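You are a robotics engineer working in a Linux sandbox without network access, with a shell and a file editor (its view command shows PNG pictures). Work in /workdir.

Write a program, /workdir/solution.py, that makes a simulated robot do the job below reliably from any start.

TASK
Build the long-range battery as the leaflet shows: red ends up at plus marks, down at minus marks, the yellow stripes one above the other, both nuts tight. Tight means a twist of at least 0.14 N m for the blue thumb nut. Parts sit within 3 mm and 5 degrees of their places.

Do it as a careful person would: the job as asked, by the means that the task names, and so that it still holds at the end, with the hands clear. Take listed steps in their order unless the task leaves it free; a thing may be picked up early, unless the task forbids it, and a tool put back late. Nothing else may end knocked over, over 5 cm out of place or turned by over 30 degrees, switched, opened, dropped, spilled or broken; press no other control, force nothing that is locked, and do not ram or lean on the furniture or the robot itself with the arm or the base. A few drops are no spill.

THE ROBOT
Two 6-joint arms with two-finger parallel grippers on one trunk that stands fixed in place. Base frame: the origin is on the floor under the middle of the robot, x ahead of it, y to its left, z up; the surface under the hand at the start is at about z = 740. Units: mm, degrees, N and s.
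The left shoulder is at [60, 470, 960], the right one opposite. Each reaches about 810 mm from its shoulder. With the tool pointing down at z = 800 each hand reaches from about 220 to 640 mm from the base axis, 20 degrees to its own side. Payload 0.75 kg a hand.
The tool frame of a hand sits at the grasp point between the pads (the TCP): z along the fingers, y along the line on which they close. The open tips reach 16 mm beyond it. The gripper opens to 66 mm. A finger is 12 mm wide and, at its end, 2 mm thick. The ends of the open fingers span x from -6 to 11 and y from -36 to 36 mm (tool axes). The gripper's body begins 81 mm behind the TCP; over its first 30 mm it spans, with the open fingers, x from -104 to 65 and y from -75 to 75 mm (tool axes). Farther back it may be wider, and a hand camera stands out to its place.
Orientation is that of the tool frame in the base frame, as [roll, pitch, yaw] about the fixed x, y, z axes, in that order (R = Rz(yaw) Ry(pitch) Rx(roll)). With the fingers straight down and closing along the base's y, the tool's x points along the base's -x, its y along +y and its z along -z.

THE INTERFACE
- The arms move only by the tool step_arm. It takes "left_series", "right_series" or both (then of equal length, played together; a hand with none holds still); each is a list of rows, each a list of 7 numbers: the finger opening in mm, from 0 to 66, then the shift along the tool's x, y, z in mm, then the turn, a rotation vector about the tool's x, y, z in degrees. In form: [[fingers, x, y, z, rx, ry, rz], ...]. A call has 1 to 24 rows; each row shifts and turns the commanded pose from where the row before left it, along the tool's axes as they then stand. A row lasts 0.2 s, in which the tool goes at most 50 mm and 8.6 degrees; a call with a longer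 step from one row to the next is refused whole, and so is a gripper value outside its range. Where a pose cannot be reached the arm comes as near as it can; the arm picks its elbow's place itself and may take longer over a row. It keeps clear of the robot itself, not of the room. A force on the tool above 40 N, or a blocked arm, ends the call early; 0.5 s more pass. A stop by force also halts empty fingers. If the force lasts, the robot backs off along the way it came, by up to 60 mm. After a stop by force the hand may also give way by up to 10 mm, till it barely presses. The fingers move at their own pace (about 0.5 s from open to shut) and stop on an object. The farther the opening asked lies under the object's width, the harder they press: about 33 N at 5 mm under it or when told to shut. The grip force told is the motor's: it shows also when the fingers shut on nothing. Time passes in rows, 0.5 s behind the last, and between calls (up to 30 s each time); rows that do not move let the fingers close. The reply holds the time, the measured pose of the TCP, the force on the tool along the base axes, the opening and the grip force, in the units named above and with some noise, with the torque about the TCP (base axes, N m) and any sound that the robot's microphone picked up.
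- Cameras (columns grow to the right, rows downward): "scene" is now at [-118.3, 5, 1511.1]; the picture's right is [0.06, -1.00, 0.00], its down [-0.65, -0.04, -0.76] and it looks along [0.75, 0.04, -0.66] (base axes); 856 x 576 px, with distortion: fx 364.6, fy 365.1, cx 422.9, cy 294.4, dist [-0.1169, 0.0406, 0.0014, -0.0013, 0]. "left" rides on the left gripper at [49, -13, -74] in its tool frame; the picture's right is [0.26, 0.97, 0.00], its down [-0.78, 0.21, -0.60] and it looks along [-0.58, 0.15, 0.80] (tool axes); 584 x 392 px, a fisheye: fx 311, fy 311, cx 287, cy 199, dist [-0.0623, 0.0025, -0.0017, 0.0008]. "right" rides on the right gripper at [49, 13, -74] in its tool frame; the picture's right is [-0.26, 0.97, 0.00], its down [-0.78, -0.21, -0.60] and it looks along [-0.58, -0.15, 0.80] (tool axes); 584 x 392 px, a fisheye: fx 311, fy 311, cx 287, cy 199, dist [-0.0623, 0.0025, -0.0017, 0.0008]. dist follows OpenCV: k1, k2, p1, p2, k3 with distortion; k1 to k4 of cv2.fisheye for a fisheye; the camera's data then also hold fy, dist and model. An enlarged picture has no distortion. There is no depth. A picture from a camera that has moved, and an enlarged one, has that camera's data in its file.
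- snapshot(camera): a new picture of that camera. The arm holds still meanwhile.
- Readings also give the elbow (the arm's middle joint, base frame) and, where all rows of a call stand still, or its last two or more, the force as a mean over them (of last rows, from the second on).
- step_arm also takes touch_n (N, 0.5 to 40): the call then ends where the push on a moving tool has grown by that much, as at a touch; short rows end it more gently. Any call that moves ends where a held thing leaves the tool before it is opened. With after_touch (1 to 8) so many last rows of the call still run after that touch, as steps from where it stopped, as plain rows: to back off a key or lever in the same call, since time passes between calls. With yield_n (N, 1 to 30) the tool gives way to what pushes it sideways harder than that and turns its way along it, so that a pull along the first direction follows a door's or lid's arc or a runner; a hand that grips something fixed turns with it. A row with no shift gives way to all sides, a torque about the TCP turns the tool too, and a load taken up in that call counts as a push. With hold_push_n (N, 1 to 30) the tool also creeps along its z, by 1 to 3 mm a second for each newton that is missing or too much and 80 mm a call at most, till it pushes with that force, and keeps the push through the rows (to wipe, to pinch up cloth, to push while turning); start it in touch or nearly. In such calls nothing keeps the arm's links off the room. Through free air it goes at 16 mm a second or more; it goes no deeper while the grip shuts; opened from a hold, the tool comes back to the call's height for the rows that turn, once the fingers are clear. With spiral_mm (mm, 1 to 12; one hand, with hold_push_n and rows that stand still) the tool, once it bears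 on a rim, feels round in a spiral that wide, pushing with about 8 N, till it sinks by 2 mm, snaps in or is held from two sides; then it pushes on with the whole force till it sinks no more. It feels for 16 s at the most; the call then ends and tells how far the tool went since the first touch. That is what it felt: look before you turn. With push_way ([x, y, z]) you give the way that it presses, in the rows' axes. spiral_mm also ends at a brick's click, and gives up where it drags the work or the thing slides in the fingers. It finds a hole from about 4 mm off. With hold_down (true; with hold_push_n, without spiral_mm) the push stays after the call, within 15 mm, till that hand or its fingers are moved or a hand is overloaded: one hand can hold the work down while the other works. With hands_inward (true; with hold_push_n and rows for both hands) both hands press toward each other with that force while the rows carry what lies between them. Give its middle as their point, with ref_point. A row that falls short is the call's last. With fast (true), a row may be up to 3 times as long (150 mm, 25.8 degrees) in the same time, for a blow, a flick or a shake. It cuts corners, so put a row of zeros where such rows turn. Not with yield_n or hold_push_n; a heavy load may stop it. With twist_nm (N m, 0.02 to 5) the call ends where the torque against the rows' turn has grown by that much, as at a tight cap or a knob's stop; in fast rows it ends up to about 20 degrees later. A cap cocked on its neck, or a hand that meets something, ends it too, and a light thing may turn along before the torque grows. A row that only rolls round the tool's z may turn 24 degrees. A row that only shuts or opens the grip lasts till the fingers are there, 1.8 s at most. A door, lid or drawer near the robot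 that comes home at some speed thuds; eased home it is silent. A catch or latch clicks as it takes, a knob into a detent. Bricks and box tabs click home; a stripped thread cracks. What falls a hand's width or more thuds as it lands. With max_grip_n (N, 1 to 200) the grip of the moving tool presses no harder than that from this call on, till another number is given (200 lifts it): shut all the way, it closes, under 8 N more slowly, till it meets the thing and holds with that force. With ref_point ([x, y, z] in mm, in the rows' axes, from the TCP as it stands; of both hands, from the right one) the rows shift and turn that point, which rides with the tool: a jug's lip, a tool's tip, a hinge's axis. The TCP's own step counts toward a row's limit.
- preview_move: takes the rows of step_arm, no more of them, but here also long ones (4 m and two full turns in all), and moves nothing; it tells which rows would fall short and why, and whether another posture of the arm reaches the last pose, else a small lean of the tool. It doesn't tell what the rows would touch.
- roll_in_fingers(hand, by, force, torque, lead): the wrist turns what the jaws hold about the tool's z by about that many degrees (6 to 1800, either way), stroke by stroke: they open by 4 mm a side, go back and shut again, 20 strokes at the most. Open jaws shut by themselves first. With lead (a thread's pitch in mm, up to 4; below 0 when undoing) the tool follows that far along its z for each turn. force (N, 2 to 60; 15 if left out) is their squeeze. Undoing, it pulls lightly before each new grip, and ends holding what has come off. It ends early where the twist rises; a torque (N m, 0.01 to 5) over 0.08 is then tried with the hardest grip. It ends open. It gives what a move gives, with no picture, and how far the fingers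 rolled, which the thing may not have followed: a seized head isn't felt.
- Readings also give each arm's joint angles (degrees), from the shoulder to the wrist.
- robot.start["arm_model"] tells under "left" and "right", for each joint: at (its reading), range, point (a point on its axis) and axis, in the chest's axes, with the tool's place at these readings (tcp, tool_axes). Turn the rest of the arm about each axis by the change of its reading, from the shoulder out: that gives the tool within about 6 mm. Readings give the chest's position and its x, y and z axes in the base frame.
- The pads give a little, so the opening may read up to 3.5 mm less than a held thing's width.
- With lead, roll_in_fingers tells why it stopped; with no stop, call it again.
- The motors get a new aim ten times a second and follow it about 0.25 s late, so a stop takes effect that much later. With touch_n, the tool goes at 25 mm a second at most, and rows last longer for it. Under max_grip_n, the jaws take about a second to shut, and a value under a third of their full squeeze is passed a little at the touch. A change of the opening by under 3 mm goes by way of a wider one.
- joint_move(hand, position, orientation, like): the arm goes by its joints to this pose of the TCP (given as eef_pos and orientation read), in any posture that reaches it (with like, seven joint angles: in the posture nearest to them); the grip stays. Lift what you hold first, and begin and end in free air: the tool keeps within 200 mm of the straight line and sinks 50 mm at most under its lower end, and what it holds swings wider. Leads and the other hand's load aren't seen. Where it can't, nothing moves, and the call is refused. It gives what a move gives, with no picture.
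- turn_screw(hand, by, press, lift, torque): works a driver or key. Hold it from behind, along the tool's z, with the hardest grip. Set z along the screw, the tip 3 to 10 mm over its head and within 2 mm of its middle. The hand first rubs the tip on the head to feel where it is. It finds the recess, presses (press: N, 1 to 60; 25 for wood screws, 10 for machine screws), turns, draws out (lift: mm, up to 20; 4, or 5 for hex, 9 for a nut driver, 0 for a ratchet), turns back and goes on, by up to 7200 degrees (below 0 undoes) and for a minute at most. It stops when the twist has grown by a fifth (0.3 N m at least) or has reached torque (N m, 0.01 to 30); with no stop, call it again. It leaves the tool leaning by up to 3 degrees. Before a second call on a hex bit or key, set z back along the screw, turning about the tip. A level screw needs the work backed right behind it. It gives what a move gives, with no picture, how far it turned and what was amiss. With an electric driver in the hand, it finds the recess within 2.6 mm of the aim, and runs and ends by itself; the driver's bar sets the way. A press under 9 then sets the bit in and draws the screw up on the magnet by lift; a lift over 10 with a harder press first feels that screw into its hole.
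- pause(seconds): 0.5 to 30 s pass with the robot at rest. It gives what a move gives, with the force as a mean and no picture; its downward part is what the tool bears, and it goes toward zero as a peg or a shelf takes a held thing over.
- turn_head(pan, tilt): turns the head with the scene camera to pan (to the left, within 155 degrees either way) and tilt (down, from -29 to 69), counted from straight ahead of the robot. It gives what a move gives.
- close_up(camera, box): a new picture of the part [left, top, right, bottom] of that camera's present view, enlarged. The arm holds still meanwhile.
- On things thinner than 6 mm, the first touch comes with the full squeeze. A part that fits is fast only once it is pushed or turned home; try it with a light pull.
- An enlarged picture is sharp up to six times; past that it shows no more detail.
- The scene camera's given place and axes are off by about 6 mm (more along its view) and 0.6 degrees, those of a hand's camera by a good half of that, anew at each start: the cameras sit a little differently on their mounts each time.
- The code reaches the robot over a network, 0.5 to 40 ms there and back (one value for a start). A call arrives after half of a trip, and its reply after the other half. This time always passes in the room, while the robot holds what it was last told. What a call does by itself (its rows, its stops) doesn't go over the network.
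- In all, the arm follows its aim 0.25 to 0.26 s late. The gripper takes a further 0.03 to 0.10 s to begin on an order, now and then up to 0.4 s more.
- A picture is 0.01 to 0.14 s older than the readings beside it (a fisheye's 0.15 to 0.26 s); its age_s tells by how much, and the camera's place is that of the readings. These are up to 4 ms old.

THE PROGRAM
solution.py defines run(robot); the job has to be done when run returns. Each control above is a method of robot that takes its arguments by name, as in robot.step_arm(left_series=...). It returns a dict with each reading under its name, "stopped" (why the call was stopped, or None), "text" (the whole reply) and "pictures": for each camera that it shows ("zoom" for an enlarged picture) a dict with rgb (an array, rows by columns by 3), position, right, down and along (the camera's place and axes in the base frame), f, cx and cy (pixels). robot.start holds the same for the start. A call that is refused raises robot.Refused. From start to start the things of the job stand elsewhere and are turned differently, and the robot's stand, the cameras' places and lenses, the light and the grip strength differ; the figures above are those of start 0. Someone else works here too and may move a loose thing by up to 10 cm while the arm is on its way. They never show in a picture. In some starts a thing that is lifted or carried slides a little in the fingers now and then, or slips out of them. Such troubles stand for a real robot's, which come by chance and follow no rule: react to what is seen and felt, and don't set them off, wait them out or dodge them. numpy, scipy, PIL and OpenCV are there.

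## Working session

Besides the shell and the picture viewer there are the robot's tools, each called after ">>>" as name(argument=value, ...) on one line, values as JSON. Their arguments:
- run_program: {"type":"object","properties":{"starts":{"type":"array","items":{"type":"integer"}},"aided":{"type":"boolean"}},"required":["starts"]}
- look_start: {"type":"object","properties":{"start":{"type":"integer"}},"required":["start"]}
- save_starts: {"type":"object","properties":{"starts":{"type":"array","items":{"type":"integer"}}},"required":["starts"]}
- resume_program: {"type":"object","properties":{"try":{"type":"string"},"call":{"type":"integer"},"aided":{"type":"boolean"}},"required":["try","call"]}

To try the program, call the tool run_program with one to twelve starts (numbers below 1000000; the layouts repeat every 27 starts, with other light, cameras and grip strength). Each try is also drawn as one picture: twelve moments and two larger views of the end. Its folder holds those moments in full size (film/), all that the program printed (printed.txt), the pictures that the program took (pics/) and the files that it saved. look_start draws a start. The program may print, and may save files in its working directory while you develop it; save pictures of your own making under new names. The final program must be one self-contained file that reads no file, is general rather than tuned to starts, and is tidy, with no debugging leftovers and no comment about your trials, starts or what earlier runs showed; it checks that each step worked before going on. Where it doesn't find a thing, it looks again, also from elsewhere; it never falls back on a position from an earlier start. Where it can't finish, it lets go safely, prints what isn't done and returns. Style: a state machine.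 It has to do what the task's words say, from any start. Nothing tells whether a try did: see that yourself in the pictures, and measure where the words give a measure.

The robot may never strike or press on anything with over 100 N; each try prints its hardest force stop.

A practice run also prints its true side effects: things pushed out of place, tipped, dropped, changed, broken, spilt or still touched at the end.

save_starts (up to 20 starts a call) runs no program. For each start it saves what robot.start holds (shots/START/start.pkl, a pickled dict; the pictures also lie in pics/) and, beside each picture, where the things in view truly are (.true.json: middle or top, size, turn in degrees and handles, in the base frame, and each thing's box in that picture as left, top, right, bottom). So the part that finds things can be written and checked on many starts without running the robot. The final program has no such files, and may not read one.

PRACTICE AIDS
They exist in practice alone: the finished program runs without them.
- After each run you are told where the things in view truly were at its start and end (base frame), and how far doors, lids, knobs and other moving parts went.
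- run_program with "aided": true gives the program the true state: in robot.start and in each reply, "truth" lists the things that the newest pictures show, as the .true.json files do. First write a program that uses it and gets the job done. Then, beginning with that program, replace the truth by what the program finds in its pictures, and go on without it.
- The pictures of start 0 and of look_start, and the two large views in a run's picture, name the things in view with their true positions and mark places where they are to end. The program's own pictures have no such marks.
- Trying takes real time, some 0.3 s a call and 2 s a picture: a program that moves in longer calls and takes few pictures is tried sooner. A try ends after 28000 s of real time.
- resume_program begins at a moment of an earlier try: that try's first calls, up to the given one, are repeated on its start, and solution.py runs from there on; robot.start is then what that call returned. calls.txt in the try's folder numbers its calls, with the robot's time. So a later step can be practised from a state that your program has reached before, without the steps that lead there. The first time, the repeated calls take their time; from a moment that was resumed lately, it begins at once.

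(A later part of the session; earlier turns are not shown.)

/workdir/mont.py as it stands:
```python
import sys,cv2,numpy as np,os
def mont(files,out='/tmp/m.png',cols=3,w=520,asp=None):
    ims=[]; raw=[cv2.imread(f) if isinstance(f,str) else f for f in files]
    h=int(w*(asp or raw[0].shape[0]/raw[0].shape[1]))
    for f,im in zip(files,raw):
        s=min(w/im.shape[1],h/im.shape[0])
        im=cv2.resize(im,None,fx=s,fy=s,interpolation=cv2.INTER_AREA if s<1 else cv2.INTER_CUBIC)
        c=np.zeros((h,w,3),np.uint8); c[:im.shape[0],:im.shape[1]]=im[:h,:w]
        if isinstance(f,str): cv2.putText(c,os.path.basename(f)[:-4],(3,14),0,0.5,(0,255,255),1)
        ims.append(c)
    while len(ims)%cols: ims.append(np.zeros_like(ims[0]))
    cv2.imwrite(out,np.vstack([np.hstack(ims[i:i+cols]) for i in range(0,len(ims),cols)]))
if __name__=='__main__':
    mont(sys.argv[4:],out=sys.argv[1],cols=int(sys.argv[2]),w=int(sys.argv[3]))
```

View /tmp/m.png

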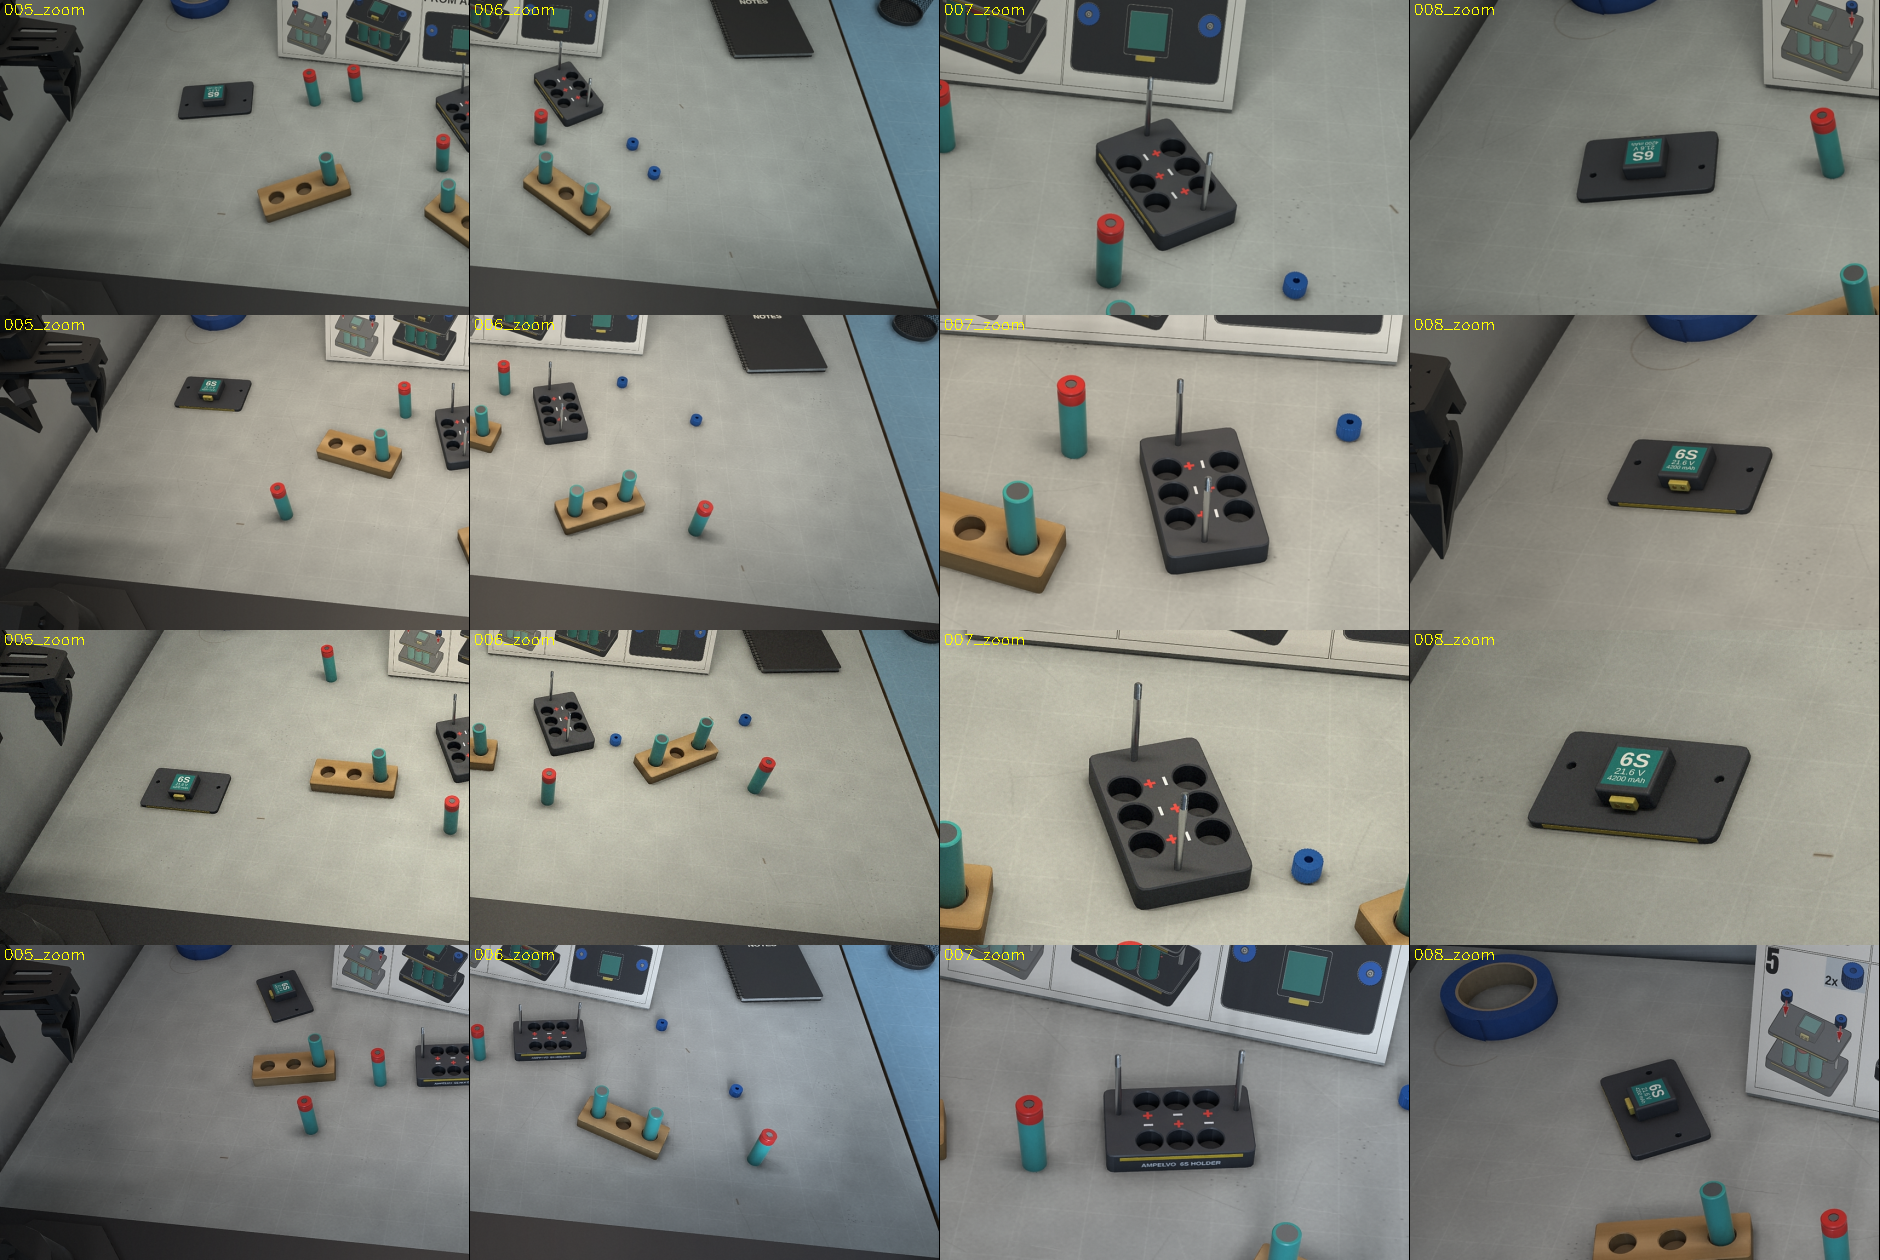

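```bash
cd /workdir && ls && wc -l src/* lib.py x.py dev.py && cat src/a_geom.py src/b_vision.py
```

```text
__pycache__
ana.py
ana2.py
cam.py
dev.py
fit0.py
kin.py
lay.py
lib.py
mont.py
p1.py
pics
runs
shots
solution.py
src
start0
t1.py
t10.py
t11.py
t12.py
t13.py
t14.py
t2.py
t3.py
t4.py
t5.py
t6.py
t7.py
t8.py
t9.py
x.py
   93 src/a_geom.py
  243 src/b_vision.py
   72 src/c_shapes.py
  210 src/e_arm.py
   45 lib.py
   64 x.py
   47 dev.py
  774 total
"""Builds the long-range battery: six cells, the contact lid and two thumb nuts.

Lengths are in mm and angles in degrees.  A pose is a 4 x 4 matrix.  The scene camera
maps the bench; every grasp and every fit is then guided by the hand's own camera.
"""
import copy
import itertools

import cv2
import numpy as np
from numpy.linalg import inv, norm
from scipy.ndimage import maximum_filter1d
from scipy.optimize import least_squares
from scipy.spatial import ConvexHull
from scipy.spatial.transform import Rotation


# ---------------------------------------------------------------- geometry

def turn(vector):
    """Rotation matrix of a rotation vector."""
    return cv2.Rodrigues(np.radians(np.asarray(vector, float)))[0]


def turn_of(rotation):
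    return np.degrees(Rotation.from_matrix(rotation).as_rotvec())


def pose(place=(0, 0, 0), rotation=np.eye(3)):
    matrix = np.eye(4)
    matrix[:3, :3] = rotation
    matrix[:3, 3] = place
    return matrix


def level(x, y, z, yaw=0.0):
    return pose((x, y, z), turn((0, 0, yaw)))


def apply(matrix, points):
    return np.asarray(points, float) @ matrix[:3, :3].T + matrix[:3, 3]


def raised(matrix, height):
    return pose((0, 0, height)) @ matrix


def yaw_of(matrix):
    return np.degrees(np.arctan2(matrix[1, 0], matrix[0, 0]))


def tilt_of(matrix):
    return np.degrees(np.arccos(np.clip(matrix[2, 2], -1, 1)))


def wrap(angle):
    return (angle + 180) % 360 - 180


def swing(start, end):
    """The smallest rotation that takes one unit vector to another."""
    axis = np.cross(start, end)
    return turn(axis / (norm(axis) + 1e-12) * np.degrees(np.arctan2(norm(axis), start @ end)))


def frame_from_axes(axes, place):
    u, _, vt = np.linalg.svd(np.array(axes, float).T)
    return pose(place, u @ vt)


def ring(radius, z, x=0.0, y=0.0, corners=32):
    angle = np.arange(corners) * 2 * np.pi / corners
    return np.c_[x + radius * np.cos(angle), y + radius * np.sin(angle), np.full(corners, z)]


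def rectangle(a, b, z, x=0.0, y=0.0, radius=0.0):
    """Counter-clockwise outline with half sides a and b."""
    points = []
    for quarter, (sx, sy) in enumerate(((1, 1), (-1, 1), (-1, -1), (1, -1))):
        for angle in (quarter + np.linspace(0, 1, 4 if radius else 1)) * np.pi / 2:
            points.append((x + sx * (a - radius) + radius * np.cos(angle),
                           y + sy * (b - radius) + radius * np.sin(angle), z))
    return np.array(points)


def plus_sign(a, b, z, x, y):
    arm = np.array([(a, b, 0), (b, b, 0), (b, a, 0)])
    return np.vstack([apply(level(x, y, z, 90 * k), arm) for k in range(4)])


def box(xs, ys, zs):
    return np.array(list(itertools.product(xs, ys, zs)), float)


# ---------------------------------------------------------------- pictures and model fitting

DARK, LIGHT, RED, TEAL, BLUE, YELLOW, EITHER = range(7)
TONES = np.array([(-1 / 3,) * 3, (1 / 3,) * 3, (1, -.5, -.5), (-1, .6, .4), (-.7, -.3, 1),
                  (.5, .5, -1), (1 / 3,) * 3], np.float32)


class Lens:
    """Projection of a camera, with its distortion."""

    def __init__(self, data):
        self.frame = frame_from_axes([data["right"], data["down"], data["along"]], data["position"])
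        self.focal = np.array([data["f"], data.get("fy", data["f"])], float)
        self.centre = np.array([data["cx"], data["cy"]], float)
        self.model = data.get("model")
        self.dist = np.array(data.get("dist", np.zeros(5)), float)
        self.size = np.array(data["rgb"].shape[1::-1])

    def pixels(self, points):
        """Pixels of points given in the camera's frame."""
        flat, k = points[..., :2] / np.maximum(points[..., 2:], 1.0), self.dist
        if self.model:
            radius = norm(flat, axis=-1, keepdims=True) + 1e-9
            bent = np.arctan(radius) if self.model == "fisheye" else radius
            flat = flat / radius * bent * (1 + k[0] * bent ** 2 + k[1] * bent ** 4)
        return flat * self.focal + self.centre


class View(Lens):
    """An enlarged (distortion-free) picture."""

    def __init__(self, data):
        super().__init__(data)
        self.rgb = cv2.GaussianBlur(np.asarray(data["rgb"], np.float32), (0, 0), 0.7)
        self.slopes = {}

    def colours(self, pixels, image=None):
        pixels = np.asarray(pixels, np.float32)
        return cv2.remap(self.rgb if image is None else image, pixels[..., 0], pixels[..., 1],
                         cv2.INTER_LINEAR, borderMode=cv2.BORDER_REPLICATE)

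    def inside(self, pixels, margin=2):
        return ((pixels > margin) & (pixels < self.size - 1 - margin)).all(-1)

    def slope(self, blur):
        """Colour gradients relative to the brightness: rows x columns x 6."""
        if blur not in self.slopes:
            soft = cv2.GaussianBlur(self.rgb, (0, 0), blur)
            both = np.dstack([cv2.Sobel(soft, cv2.CV_32F, 1, 0), cv2.Sobel(soft, cv2.CV_32F, 0, 1)])
            self.slopes[blur] = both * blur / (soft.mean(2, keepdims=True) + 25)
        return self.slopes[blur]


class Part:
    """A convex solid, seen by its outline, or a flat figure on a face with that normal.

    The tone grows from outside to inside; slack is how far the true edge may lie off.
    """

    def __init__(self, points, tone, normal=None, slack=0.1, name=""):
        self.points = np.vstack(points) if isinstance(points, list) else points
        self.tone, self.slack, self.name = tone, slack, name
        self.normal = None if normal is None else np.array(normal, float)
        self.planes = None
        if normal is None:
            planes = ConvexHull(self.points).equations
            self.planes = planes[np.unique(planes.round(3), axis=0, return_index=True)[1]]

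    def moved(self, matrix, slack=0.0, name=None):
        part = copy.copy(self)
        part.points = apply(matrix, self.points)
        part.slack, part.name = max(self.slack, slack), self.name if name is None else name
        if self.planes is None:
            part.normal = matrix[:3, :3] @ self.normal
        else:
            part.planes = self.planes @ inv(matrix)
        return part


def moved(shape, matrix, slack=0.0, name=None):
    return [part.moved(matrix, slack, name) for part in shape]


def hidden(points, eye, planes):
    """Which points a convex solid hides from the eye."""
    near = planes[:, :3] @ eye + planes[:, 3] + 0.25
    far = points @ planes[:, :3].T + planes[:, 3] + 0.25
    crossing = near / np.where(near == far, 1e-9, near - far)
    enter = np.where((near > 0) & (far <= 0), crossing, 0).max(1)
    leave = np.where((near <= 0) & (far > 0), crossing, 1).min(1)
    return (enter < leave) & ~((near > 0) & (far > 0)).any(1)


class Edges:
    """Points along the visible edges of a shape that stands at a pose in a camera's frame."""

    def __init__(self, view, shape, matrix, blockers=(), spacing=5.0):
        back = inv(matrix)
        eye, found = back[:3, 3], []
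        for index, part in enumerate(shape):
            if part.tone is None:
                continue
            if part.planes is None and (eye - part.points[0]) @ part.normal <= 0:
                continue
            seen = apply(matrix, part.points)
            pixels = view.pixels(seen)
            order = np.arange(len(pixels))
            if part.planes is not None:
                order = cv2.convexHull(pixels.astype(np.float32), returnPoints=False).ravel()
            if cv2.contourArea(pixels[order].astype(np.float32), oriented=True) < 0:
                order = order[::-1]
            after = np.roll(order, -1)
            way = np.r_[0, np.cumsum(norm(pixels[after] - pixels[order], axis=1))]
            stops = np.arange(spacing / 2, min(way[-1], 8000), spacing)
            side = np.searchsorted(way, stops) - 1
            share = (stops - way[side]) / (way[side + 1] - way[side])
            a, b = order[side], after[side]
            share = share * seen[a, 2] / (share * seen[a, 2] + (1 - share) * seen[b, 2])
            along = part.points[b] - part.points[a]
            points = part.points[a] + along * share[:, None]
            probes = points if part.normal is None else points + 1.2 * part.normal
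            found.append(np.c_[points, along / norm(along, axis=1)[:, None], probes, np.full(len(a), index)])
        table = np.vstack(found)
        table = table[view.inside(view.pixels(apply(matrix, table[:, :3])))]
        for index, part in enumerate(shape):
            if part.planes is not None:
                table = table[~hidden(table[:, 6:9], eye, part.planes) | (table[:, 9] == index)]
        for part in blockers:
            if part.planes is not None:
                table = table[~hidden(table[:, 6:9], eye, part.planes @ matrix)]
        self.points, self.part = table[:, :3], table[:, 9].astype(int)
        self.tone = np.array([part.tone or 0 for part in shape])[self.part]
        seen = apply(matrix, self.points)
        self.pixels = view.pixels(seen)
        ahead = view.pixels(apply(matrix, self.points + 0.01 * table[:, 3:6])) - self.pixels
        self.normals = np.c_[-ahead[:, 1], ahead[:, 0]] / (norm(ahead, axis=1)[:, None] + 1e-12)
        slack = np.array([part.slack for part in shape])[self.part]
        self.slack = np.maximum(0.6, slack * view.focal[0] / seen[:, 2])
        # How each edge shifts along its normal for a turn and a shift of the shape.
        pull = np.c_[self.normals, -(self.normals * seen[:, :2]).sum(1) / seen[:, 2]]
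        pull = (pull * view.focal[0] / seen[:, 2:]) @ matrix[:3, :3]
        self.jacobian = np.c_[np.radians(np.cross(self.points, pull)), pull]

    def __len__(self):
        return len(self.points)

    def profiles(self, view, reach):
        """Offsets along the normals, the step in tone there and its strength from 0 to 1."""
        offsets = np.arange(-reach - 1.5, reach + 1.6, 0.5)
        colours = view.colours(self.pixels[:, None] + self.normals[:, None] * offsets[None, :, None])
        value, light = np.einsum("nsk,nk->ns", colours, TONES[self.tone]), colours.mean(2)
        step = value[:, 4:] - value[:, :-4]
        step = np.where(self.tone[:, None] == EITHER, np.abs(step), step)
        strength = np.tanh(np.maximum(step / (light[:, 4:] + light[:, :-4] + 50) - 0.012, 0) * 9)
        a, b, c = step[:, :-2], step[:, 1:-1], step[:, 2:]
        exact = offsets[3:-3] + 0.25 * (a - c) / np.minimum(a - 2 * b + c, -1e-6)
        return offsets[3:-3], exact, np.where((b >= c) & (b > a), strength[:, 1:-1], 0)


def slide(view, edges, reach, step=4):
    """The shift of the picture that suits the edges best, and its score."""
    slope = view.slope(0.7 * step)
    grid = np.arange(-(reach // step), reach // step + 1) * step
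    shifts = np.stack(np.meshgrid(grid, grid), -1).reshape(-1, 2)
    where = np.rint(edges.pixels[None] + shifts[:, None]).astype(int)
    weights = np.c_[TONES[edges.tone] * edges.normals[:, :1], TONES[edges.tone] * edges.normals[:, 1:]]
    held = np.clip(where, 0, view.size - 1)
    answer = np.einsum("snk,nk->sn", slope[held[..., 1], held[..., 0]], weights.astype(np.float32))
    score = (np.tanh(1.5 * answer) * view.inside(where, 0) * (edges.tone != EITHER)).mean(1)
    return shifts[score.argmax()], score.max()


def slid(view, shape, matrix, reach, blockers=(), step=4):
    """The pose shifted across the view, by up to reach pixels, to the best match; its score."""
    edges = Edges(view, shape, matrix, blockers, 2.5 * step)
    if len(edges) < 8:
        return matrix, 0.0
    shift, score = slide(view, edges, int(reach), step)
    depth = apply(matrix, edges.points)[:, 2].mean()
    return pose(np.r_[shift / view.focal * depth, 0]) @ matrix, score


class Match:
    """A shape fitted to a view.  spread: how far the guess may be off, in turn and in shift."""

    def __init__(self, view, shape, guess, spread, reach=12, blockers=()):
        self.view, self.shape, self.guess, self.pose = view, shape, guess, guess
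        self.prior = np.diag(1 / np.array(spread, float) ** 2)
        self.good, self.names = np.zeros(0, bool), np.zeros(0, str)
        self.covariance = inv(self.prior)
        for span in [r for r in (reach, reach / 2.5) if r > 4] + [4, 3, 3]:
            self.edges = Edges(view, shape, self.pose, blockers)
            if len(self.edges) < 12:
                self.good, self.names = np.zeros(0, bool), np.zeros(0, str)
                return
            change = self.vote(int(span)) if span > 4 else self.polish(span)
            self.pose = self.pose @ pose(change[3:], turn(change[:3]))

    def departure(self):
        off = inv(self.guess) @ self.pose
        return np.r_[turn_of(off[:3, :3]), off[:3, 3]]

    def vote(self, reach):
        """Tries the poses that random sets of edges suggest and keeps the best supported."""
        edges, random, off = self.edges, np.random.default_rng(0), self.departure()
        offsets, _, strength = edges.profiles(self.view, reach)
        chance = strength.max(1) + 1e-6
        sets = random.choice(len(edges), (500, 8), p=chance / chance.sum())
        picks = (strength[sets] * random.uniform(0.5, 1, (500, 8, len(offsets)))).argmax(2)
        rows = edges.jacobian[sets]
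        normal = np.einsum("hni,hnj->hij", rows, rows) + self.prior
        right = np.einsum("hni,hn->hi", rows, offsets[picks]) - self.prior @ off
        changes = np.vstack([np.linalg.solve(normal, right[..., None])[..., 0], np.zeros(6)])
        support = sum(maximum_filter1d(strength, width, axis=1) for width in (5, 11)) / 2
        column = np.rint((changes @ edges.jacobian.T - offsets[0]) * 2).astype(int)
        within = (column >= 0) & (column < len(offsets))
        score = (support[np.arange(len(edges)), column.clip(0, len(offsets) - 1)] * within).mean(1)
        penalty = np.einsum("hi,ij,hj->h", changes + off, self.prior, changes + off)
        return changes[(score - 0.004 * penalty).argmax()]

    def polish(self, reach):
        edges, off, change = self.edges, self.departure(), np.zeros(6)
        offsets, exact, strength = edges.profiles(self.view, reach)
        each = np.arange(len(edges))
        for widen in (2.0, 1.5, 1.0, 1.0):
            expected, scale = edges.jacobian @ change, edges.slack * widen
            pick = (strength / (1 + ((offsets - expected[:, None]) / (2 * scale[:, None])) ** 2)).argmax(1)
            sure = strength[each, pick]
            target = np.where(sure > 0, exact[each, pick], expected)
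            weight = sure / (1 + ((target - expected) / scale) ** 2) ** 2 / (2 * scale) ** 2
            normal = edges.jacobian.T @ (edges.jacobian * weight[:, None]) + self.prior
            change = np.linalg.solve(normal, edges.jacobian.T @ (weight * target) - self.prior @ off)
        self.good = (sure > 0.15) & (np.abs(target - edges.jacobian @ change) < 1.7 * edges.slack)
        self.names = np.array([part.name for part in self.shape])[edges.part]
        self.covariance = inv(normal)
        return change

    def quality(self, *names):
        """The share of the edges (of the parts so named) that the picture bears out."""
        chosen = self.good[np.isin(self.names, names)] if names else self.good
        return chosen.sum() / (len(chosen) + 4)
```

```bash
cd /workdir && cat src/c_shapes.py src/e_arm.py
```

```text
# ---------------------------------------------------------------- the parts

UP, DOWN = np.array([0, 0, 1.0]), np.array([0, 0, -1.0])
TABLE = 740.0
SOCKETS = [(x, y) for y in (22, -22) for x in (0, -25, 25)]
STUDS = [(-49, 9), (49, 9)]
SOCKET_FLOOR, HOLDER_TOP, CELL_TOP, LID_TOP, STUD_TOP = 5.0, 20.0, 75.0, 81.1, 87.5
CELL_LENGTH, NUT_HEIGHT = 70.0, 14.0


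def lathe(profile, x=0.0, y=0.0, corners=32):
    return [ring(radius, z, x, y, corners) for radius, z in profile]


def slab(a, b, top, radius, chamfer):
    return [rectangle(a, b, 0, radius=radius), rectangle(a, b, top - chamfer, radius=radius),
            rectangle(a - chamfer, b - chamfer, top, radius=radius - chamfer)]


def stripe(low, high):
    points = np.array([(50, -38.2, high), (-50, -38.2, high), (-50, -38.2, low), (50, -38.2, low)])
    return Part(points, YELLOW, (0, -1, 0), 0.3, "stripe")


def mark(socket, plus):
    x, y = socket[0], 5.2 * np.sign(socket[1])
    if plus:
        return Part(plus_sign(3.86, 1.06, 20.3, x, y), RED, UP, name="mark")
    return Part(rectangle(3.85, 1.05, 20.3, x, y), LIGHT, UP, name="mark")


def is_plus(socket):
    """The leaflet's zigzag of plus marks, stripe side to the front."""
    return (socket[0] != 0) == (socket[1] > 0)


def stud(x, y):
    return Part(lathe([(2.47, HOLDER_TOP), (2.47, STUD_TOP - 1.5), (1.2, STUD_TOP)], x, y, 16),
                EITHER, slack=0.15, name="stud")


HOLDER = ([Part(slab(61, 38, HOLDER_TOP, 6.2, 0.83), DARK, name="body"), stripe(7, 13)]
          + [Part(ring(10.9, 19.1, *socket), DARK, UP, name="socket") for socket in SOCKETS]
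          + [mark(socket, is_plus(socket)) for socket in SOCKETS]
          + [stud(*place) for place in STUDS])
LID = ([Part(slab(61, 38.05, 6.1, 6.3, 1.0), DARK, name="plate"), stripe(0.8, 4.6),
        Part(rectangle(15, 15, 22.1), TEAL, UP, name="label"),
        Part([rectangle(18, 20, 6.1, radius=2), rectangle(18, 20, 20, radius=2),
              rectangle(17.4, 19.4, 21.4, radius=1.4), rectangle(16, 18, 22)], EITHER, slack=0.3, name="block"),
        Part(box((-7.8, 7.8), (-19.9, -24.4), (9.3, 17)), YELLOW, slack=0.3, name="plug")]
       + [Part(ring(2.87, 5.3, *place), DARK, UP, name="hole") for place in STUDS])
CELL = [Part(lathe([(9.7, 0), (10.5, 0.8), (10.5, 56.55)]), TEAL, name="sleeve"),
        Part(lathe([(10.5, 56.55), (10.5, 68.7), (9.7, 69.5)]), RED, name="band"),
        Part(ring(4.5, 69.7), TEAL, UP, name="button"), Part(ring(7.9, 0), RED, DOWN, name="base")]
NUT = [Part(lathe([(9.1, 0), (9.6, 0.6), (9.6, 13.4), (9.1, NUT_HEIGHT)]), BLUE, slack=0.3, name="knurl"),
       Part(ring(2.9, 13.4), DARK, UP, name="bore"), Part(ring(2.9, 0.6), DARK, DOWN, name="bore")]


FINGER = np.array([(-1.6, -0.06, 16.0), (8.42, -0.06, 15.9), (-1.24, 1.62, 16.93), (8.08, 1.62, 16.84),
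                   (-15.75, 3.83, -23.86), (17.58, 3.83, -24.19), (-14.3, 19.94, -23.87), (16.15, 19.94, -24.17)])


def fingers(opening):
    """The finger ends in the tool frame, and what lies behind them as a mere screen."""
    parts = []
    for side in (-1, 1):
        root = np.vstack([FINGER[4:] + (0, 0, 2), box((-27, 26), (7, 36), (-60,))])
        for points, tone in ((FINGER, DARK), (root * (1.1, 1, 1) + (0, -0.6, 0), None)):
            parts.append(Part((points + (0, opening / 2, 0)) * (1, side, 1), tone, name="finger"))
    return parts


# ---------------------------------------------------------------- one arm

JOINT_LOW = np.array([-170, -80, 22, -100, 14, -168])
JOINT_HIGH = np.array([170, 78, 150, 100, 122, 168])
FRICTION = np.array([0.32, 0.68, 0.42, 0.2, 0.12, 0.22])
SAG = np.array([0, 0.12, 0.12, 0.45, 0.5, 0])


class Arm:
    """Kinematics and motion.  Joints: heading, shoulder, elbow, roll, pitch and spin.

    The readings come from the motors; `error` (joint offsets, shift and tilt of the shoulder)
    turns them into the true pose.  The soft joints stop short of their command by FRICTION
    and sag under the hand's weight.
    """

    def __init__(self, link, side):
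        self.link, self.side = link, side
        start = link.robot.start
        model = start["arm_model"][side]
        points = np.vstack([model["point"], model["tcp"]])[[1, 3, 5, 7]]
        self.shoulder = points[0] + start["chest position"]
        self.lengths = norm(np.diff(points, axis=0), axis=1)
        self.lens = Lens(start["pictures"][side])
        self.mount = inv(self.reading()) @ self.lens.frame
        self.error = np.zeros(11)
        self.bias = np.zeros(6)
        self.breakaway = {way: np.array([0.6, 0, 0.75]) for way in (-1, 1)}
        self.command = self.centre = None
        self.opening = self.read("grip_width")

    def read(self, name):
        return self.link.readings[f"{self.side}_{name}"]

    def reading(self):
        return pose(self.read("eef_pos"), Rotation.from_euler("xyz", self.read("orientation"), degrees=True).as_matrix())

    def chain(self, joints):
        upper = turn((0, 0, joints[0])) @ turn((0, joints[1], 0))
        fore = upper @ turn((0, joints[2], 0))
        hand = fore @ turn((0, 0, joints[3])) @ turn((0, joints[4], 0)) @ turn((0, 0, joints[5]))
        return pose(self.shoulder + self.lengths @ np.array([upper[:, 2], fore[:, 2], hand[:, 2]]), hand)

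    def angles(self, tool):
        """Inverse of chain; beyond the reach the elbow comes out straight."""
        a, b, c = self.lengths
        wrist = tool[:3, 3] - c * tool[:3, 2] - self.shoulder
        elbow = np.arccos(np.clip((wrist @ wrist - a * a - b * b) / (2 * a * b), -1, 1))
        shoulder = np.arctan2(norm(wrist[:2]), wrist[2]) - np.arctan2(b * np.sin(elbow), a + b * np.cos(elbow))
        heading, shoulder, elbow = np.degrees([np.arctan2(wrist[1], wrist[0]), shoulder, elbow])
        hand = turn((0, -shoulder - elbow, 0)) @ turn((0, 0, -heading)) @ tool[:3, :3]
        rest = [np.arctan2(hand[1, 2], hand[0, 2]), np.arccos(np.clip(hand[2, 2], -1, 1)),
                np.arctan2(hand[2, 1], -hand[2, 0])]
        return np.r_[heading, shoulder, elbow, np.degrees(rest)]

    def base(self):
        return pose(self.shoulder + self.error[6:9], turn((*self.error[9:], 0))) @ pose(-self.shoulder)

    def true(self, joints):
        return self.base() @ self.chain(joints + self.error[:6])

    def solve(self, tool):
        return self.angles(inv(self.base()) @ tool) - self.error[:6]

    def reaches(self, tool):
        joints = self.solve(tool)
        return ((joints > JOINT_LOW) & (joints < JOINT_HIGH)).all()

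    @property
    def joints(self):
        return self.angles(self.reading())

    @property
    def tool(self):
        return self.true(self.joints)

    def jacobian(self, joints, point):
        """How far a point of the tool goes for a degree of each joint."""
        places = np.array([apply(self.true(joints + step), point) for step in np.eye(7, 6) * 0.01])
        return (places[:6] - places[6]).T / 0.01

    def balance(self, joints):
        """The command that pushes no joint away from these angles."""
        return joints + self.bias + SAG * self.jacobian(joints, (0, 0, -100))[2]

    def jump(self, tool):
        """A move by the joints through free air, after which the command is known."""
        command = self.balance(self.solve(tool))
        target = self.chain(command)
        self.link.call("joint_move", hand=self.side, position=target[:3, 3].tolist(),
                       orientation=Rotation.from_matrix(target[:3, :3]).as_euler("xyz", degrees=True).tolist())
        self.command = self.centre = command

    def play(self, commands, **options):
        """Sends joint commands as rows, split where a step would be too long."""
        rows = []
        for command in commands:
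            for count in itertools.count(int(np.abs(command - self.command).max() / 8) + 1):
                poses = [self.chain(joints) for joints in np.linspace(self.command, command, count + 1)]
                steps = [inv(a) @ b for a, b in zip(poses, poses[1:])]
                steps = np.array([np.r_[step[:3, 3], turn_of(step[:3, :3])] for step in steps])
                if (norm(steps.reshape(-1, 2, 3), axis=2) < (36, 8.3)).all():
                    break
            rows += [[float(self.opening)] + step for step in steps.tolist()]
            self.command = command
        for first in range(0, len(rows), 24):
            reply = self.link.call("step_arm", **{self.side + "_series": rows[first:first + 24]}, **options)
            if reply["stopped"]:
                self.command = self.joints
                return False
        return True

    def follow(self, path, free=True, **options):
        """Goes through joint waypoints, leading each joint by its friction."""
        commands, way = [], np.zeros(6)
        start = anchor = self.joints
        for joints in path:
            moving = np.abs(joints - anchor) > 0.15
            way, anchor = np.where(moving, np.sign(joints - anchor), way), np.where(moving, joints, anchor)
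            commands.append(self.balance(joints) + FRICTION * way)
        self.centre = self.balance(path[-1])
        done = self.play(commands + commands[-1:], **options)
        if done and free:
            self.bias += 0.2 * (np.abs(self.joints - start) > 1) * np.clip(path[-1] - self.joints, -0.6, 0.6)
        return done

    def hold(self, change=(0, 0, 0)):
        """The command that keeps the wrist as it is and pushes the first three joints by so much."""
        return np.r_[self.balance(self.joints)[:3] + change, self.centre[3:]]

    def lower(self, change):
        """Turns the shoulder alone."""
        lead = FRICTION[1] * np.sign(change)
        self.play([self.hold((0, lead + share * change, 0)) for share in (0.3, 0.6, 0.85, 1, 1)])

    def aim(self, tip, goal, tolerance=0.55):
        """Trims the heading and the elbow by short pulses, till the shoulder alone would lower
        the tip onto the goal.  Returns the miss that it found at first."""
        def needs():
            speeds = self.jacobian(self.joints, tip)[:, :3]
            need = np.linalg.solve(speeds, goal - apply(self.tool, tip))
            return need, np.abs(need) * norm(speeds - np.outer(speeds[:, 1], speeds[2] / speeds[2, 1]), axis=0)

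        need, miss = needs()
        first = norm(miss)
        log = []
        for _ in range(12):
            log.append(norm(miss))
            if not 0.2 < need[1] < 1.3:
                self.lower(need[1] - 0.65)
                need, miss = needs()
                continue
            if norm(miss) < tolerance:
                break
            way, wanted = np.where(miss > 0.6 * tolerance, np.sign(need), 0), np.minimum(np.abs(need), 0.7)
            kick = way * (np.where(way > 0, self.breakaway[1], self.breakaway[-1]) + 1.15 * wanted)
            self.play([self.hold(share * kick) for share in (0, 1, 0.3)])
            before, (need, miss) = need, needs()
            gone = (before - need) * way
            short = np.where(gone < 0.3 * wanted, np.maximum(wanted, 0.1), wanted - gone)
            for side, values in self.breakaway.items():
                values[:] = np.clip(values + (way == side) * np.clip(0.7 * short, -0.15, 0.15), 0.25, 1.3)
        print('   aim',np.round(log,1),self.breakaway[1][[0,2]],self.breakaway[-1][[0,2]])
        return first

    def dip(self, tip, z):
        """Lowers the tip to a height by the shoulder alone; tells how far it stays above it."""
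        self.lower((z - apply(self.tool, tip)[2]) / self.jacobian(self.joints, tip)[2, 1])
        return apply(self.tool, tip)[2] - z

    def travel(self, tool):
        return self.follow([self.solve(tool)])

    def line(self, tool, step=15.0, free=True, **options):
        start = self.tool
        shift, twist = tool[:3, 3] - start[:3, 3], turn_of(tool[:3, :3] @ start[:3, :3].T)
        shares = np.linspace(0, 1, int(max(norm(shift) / step, norm(twist) / 6)) + 2)[1:]
        return self.follow([self.solve(pose(start[:3, 3] + s * shift, turn(s * twist) @ start[:3, :3]))
                            for s in shares], free, **options)

    def grip(self, opening, **options):
        self.opening = opening
        self.play([self.command] * 3, **options)
        return self.read("grip_width")

    def picture(self, points):
        """An enlarged picture from the hand's camera that shows these points."""
        pixels = self.lens.pixels(apply(inv(self.tool @ self.mount), points))
        centre = (pixels.min(0) + pixels.max(0)) / 2
        half = np.clip(np.ptp(pixels, axis=0).max() / 2, 50, 170)
        half = np.array([half, half / 4])
        centre = np.clip(centre, half, self.lens.size - half)
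        return self.link.close_up(self.side, np.r_[centre - half, centre + half])


class Link:
    """Calls the robot and keeps its newest readings."""

    def __init__(self, robot):
        self.robot, self.readings = robot, dict(robot.start)

    def call(self, name, **arguments):
        reply = getattr(self.robot, name)(**arguments)
        self.readings.update(reply)
        return reply

    def close_up(self, camera, corners):
        return View(self.call("close_up", camera=camera, box=[int(v) for v in corners])["pictures"]["zoom"])
```

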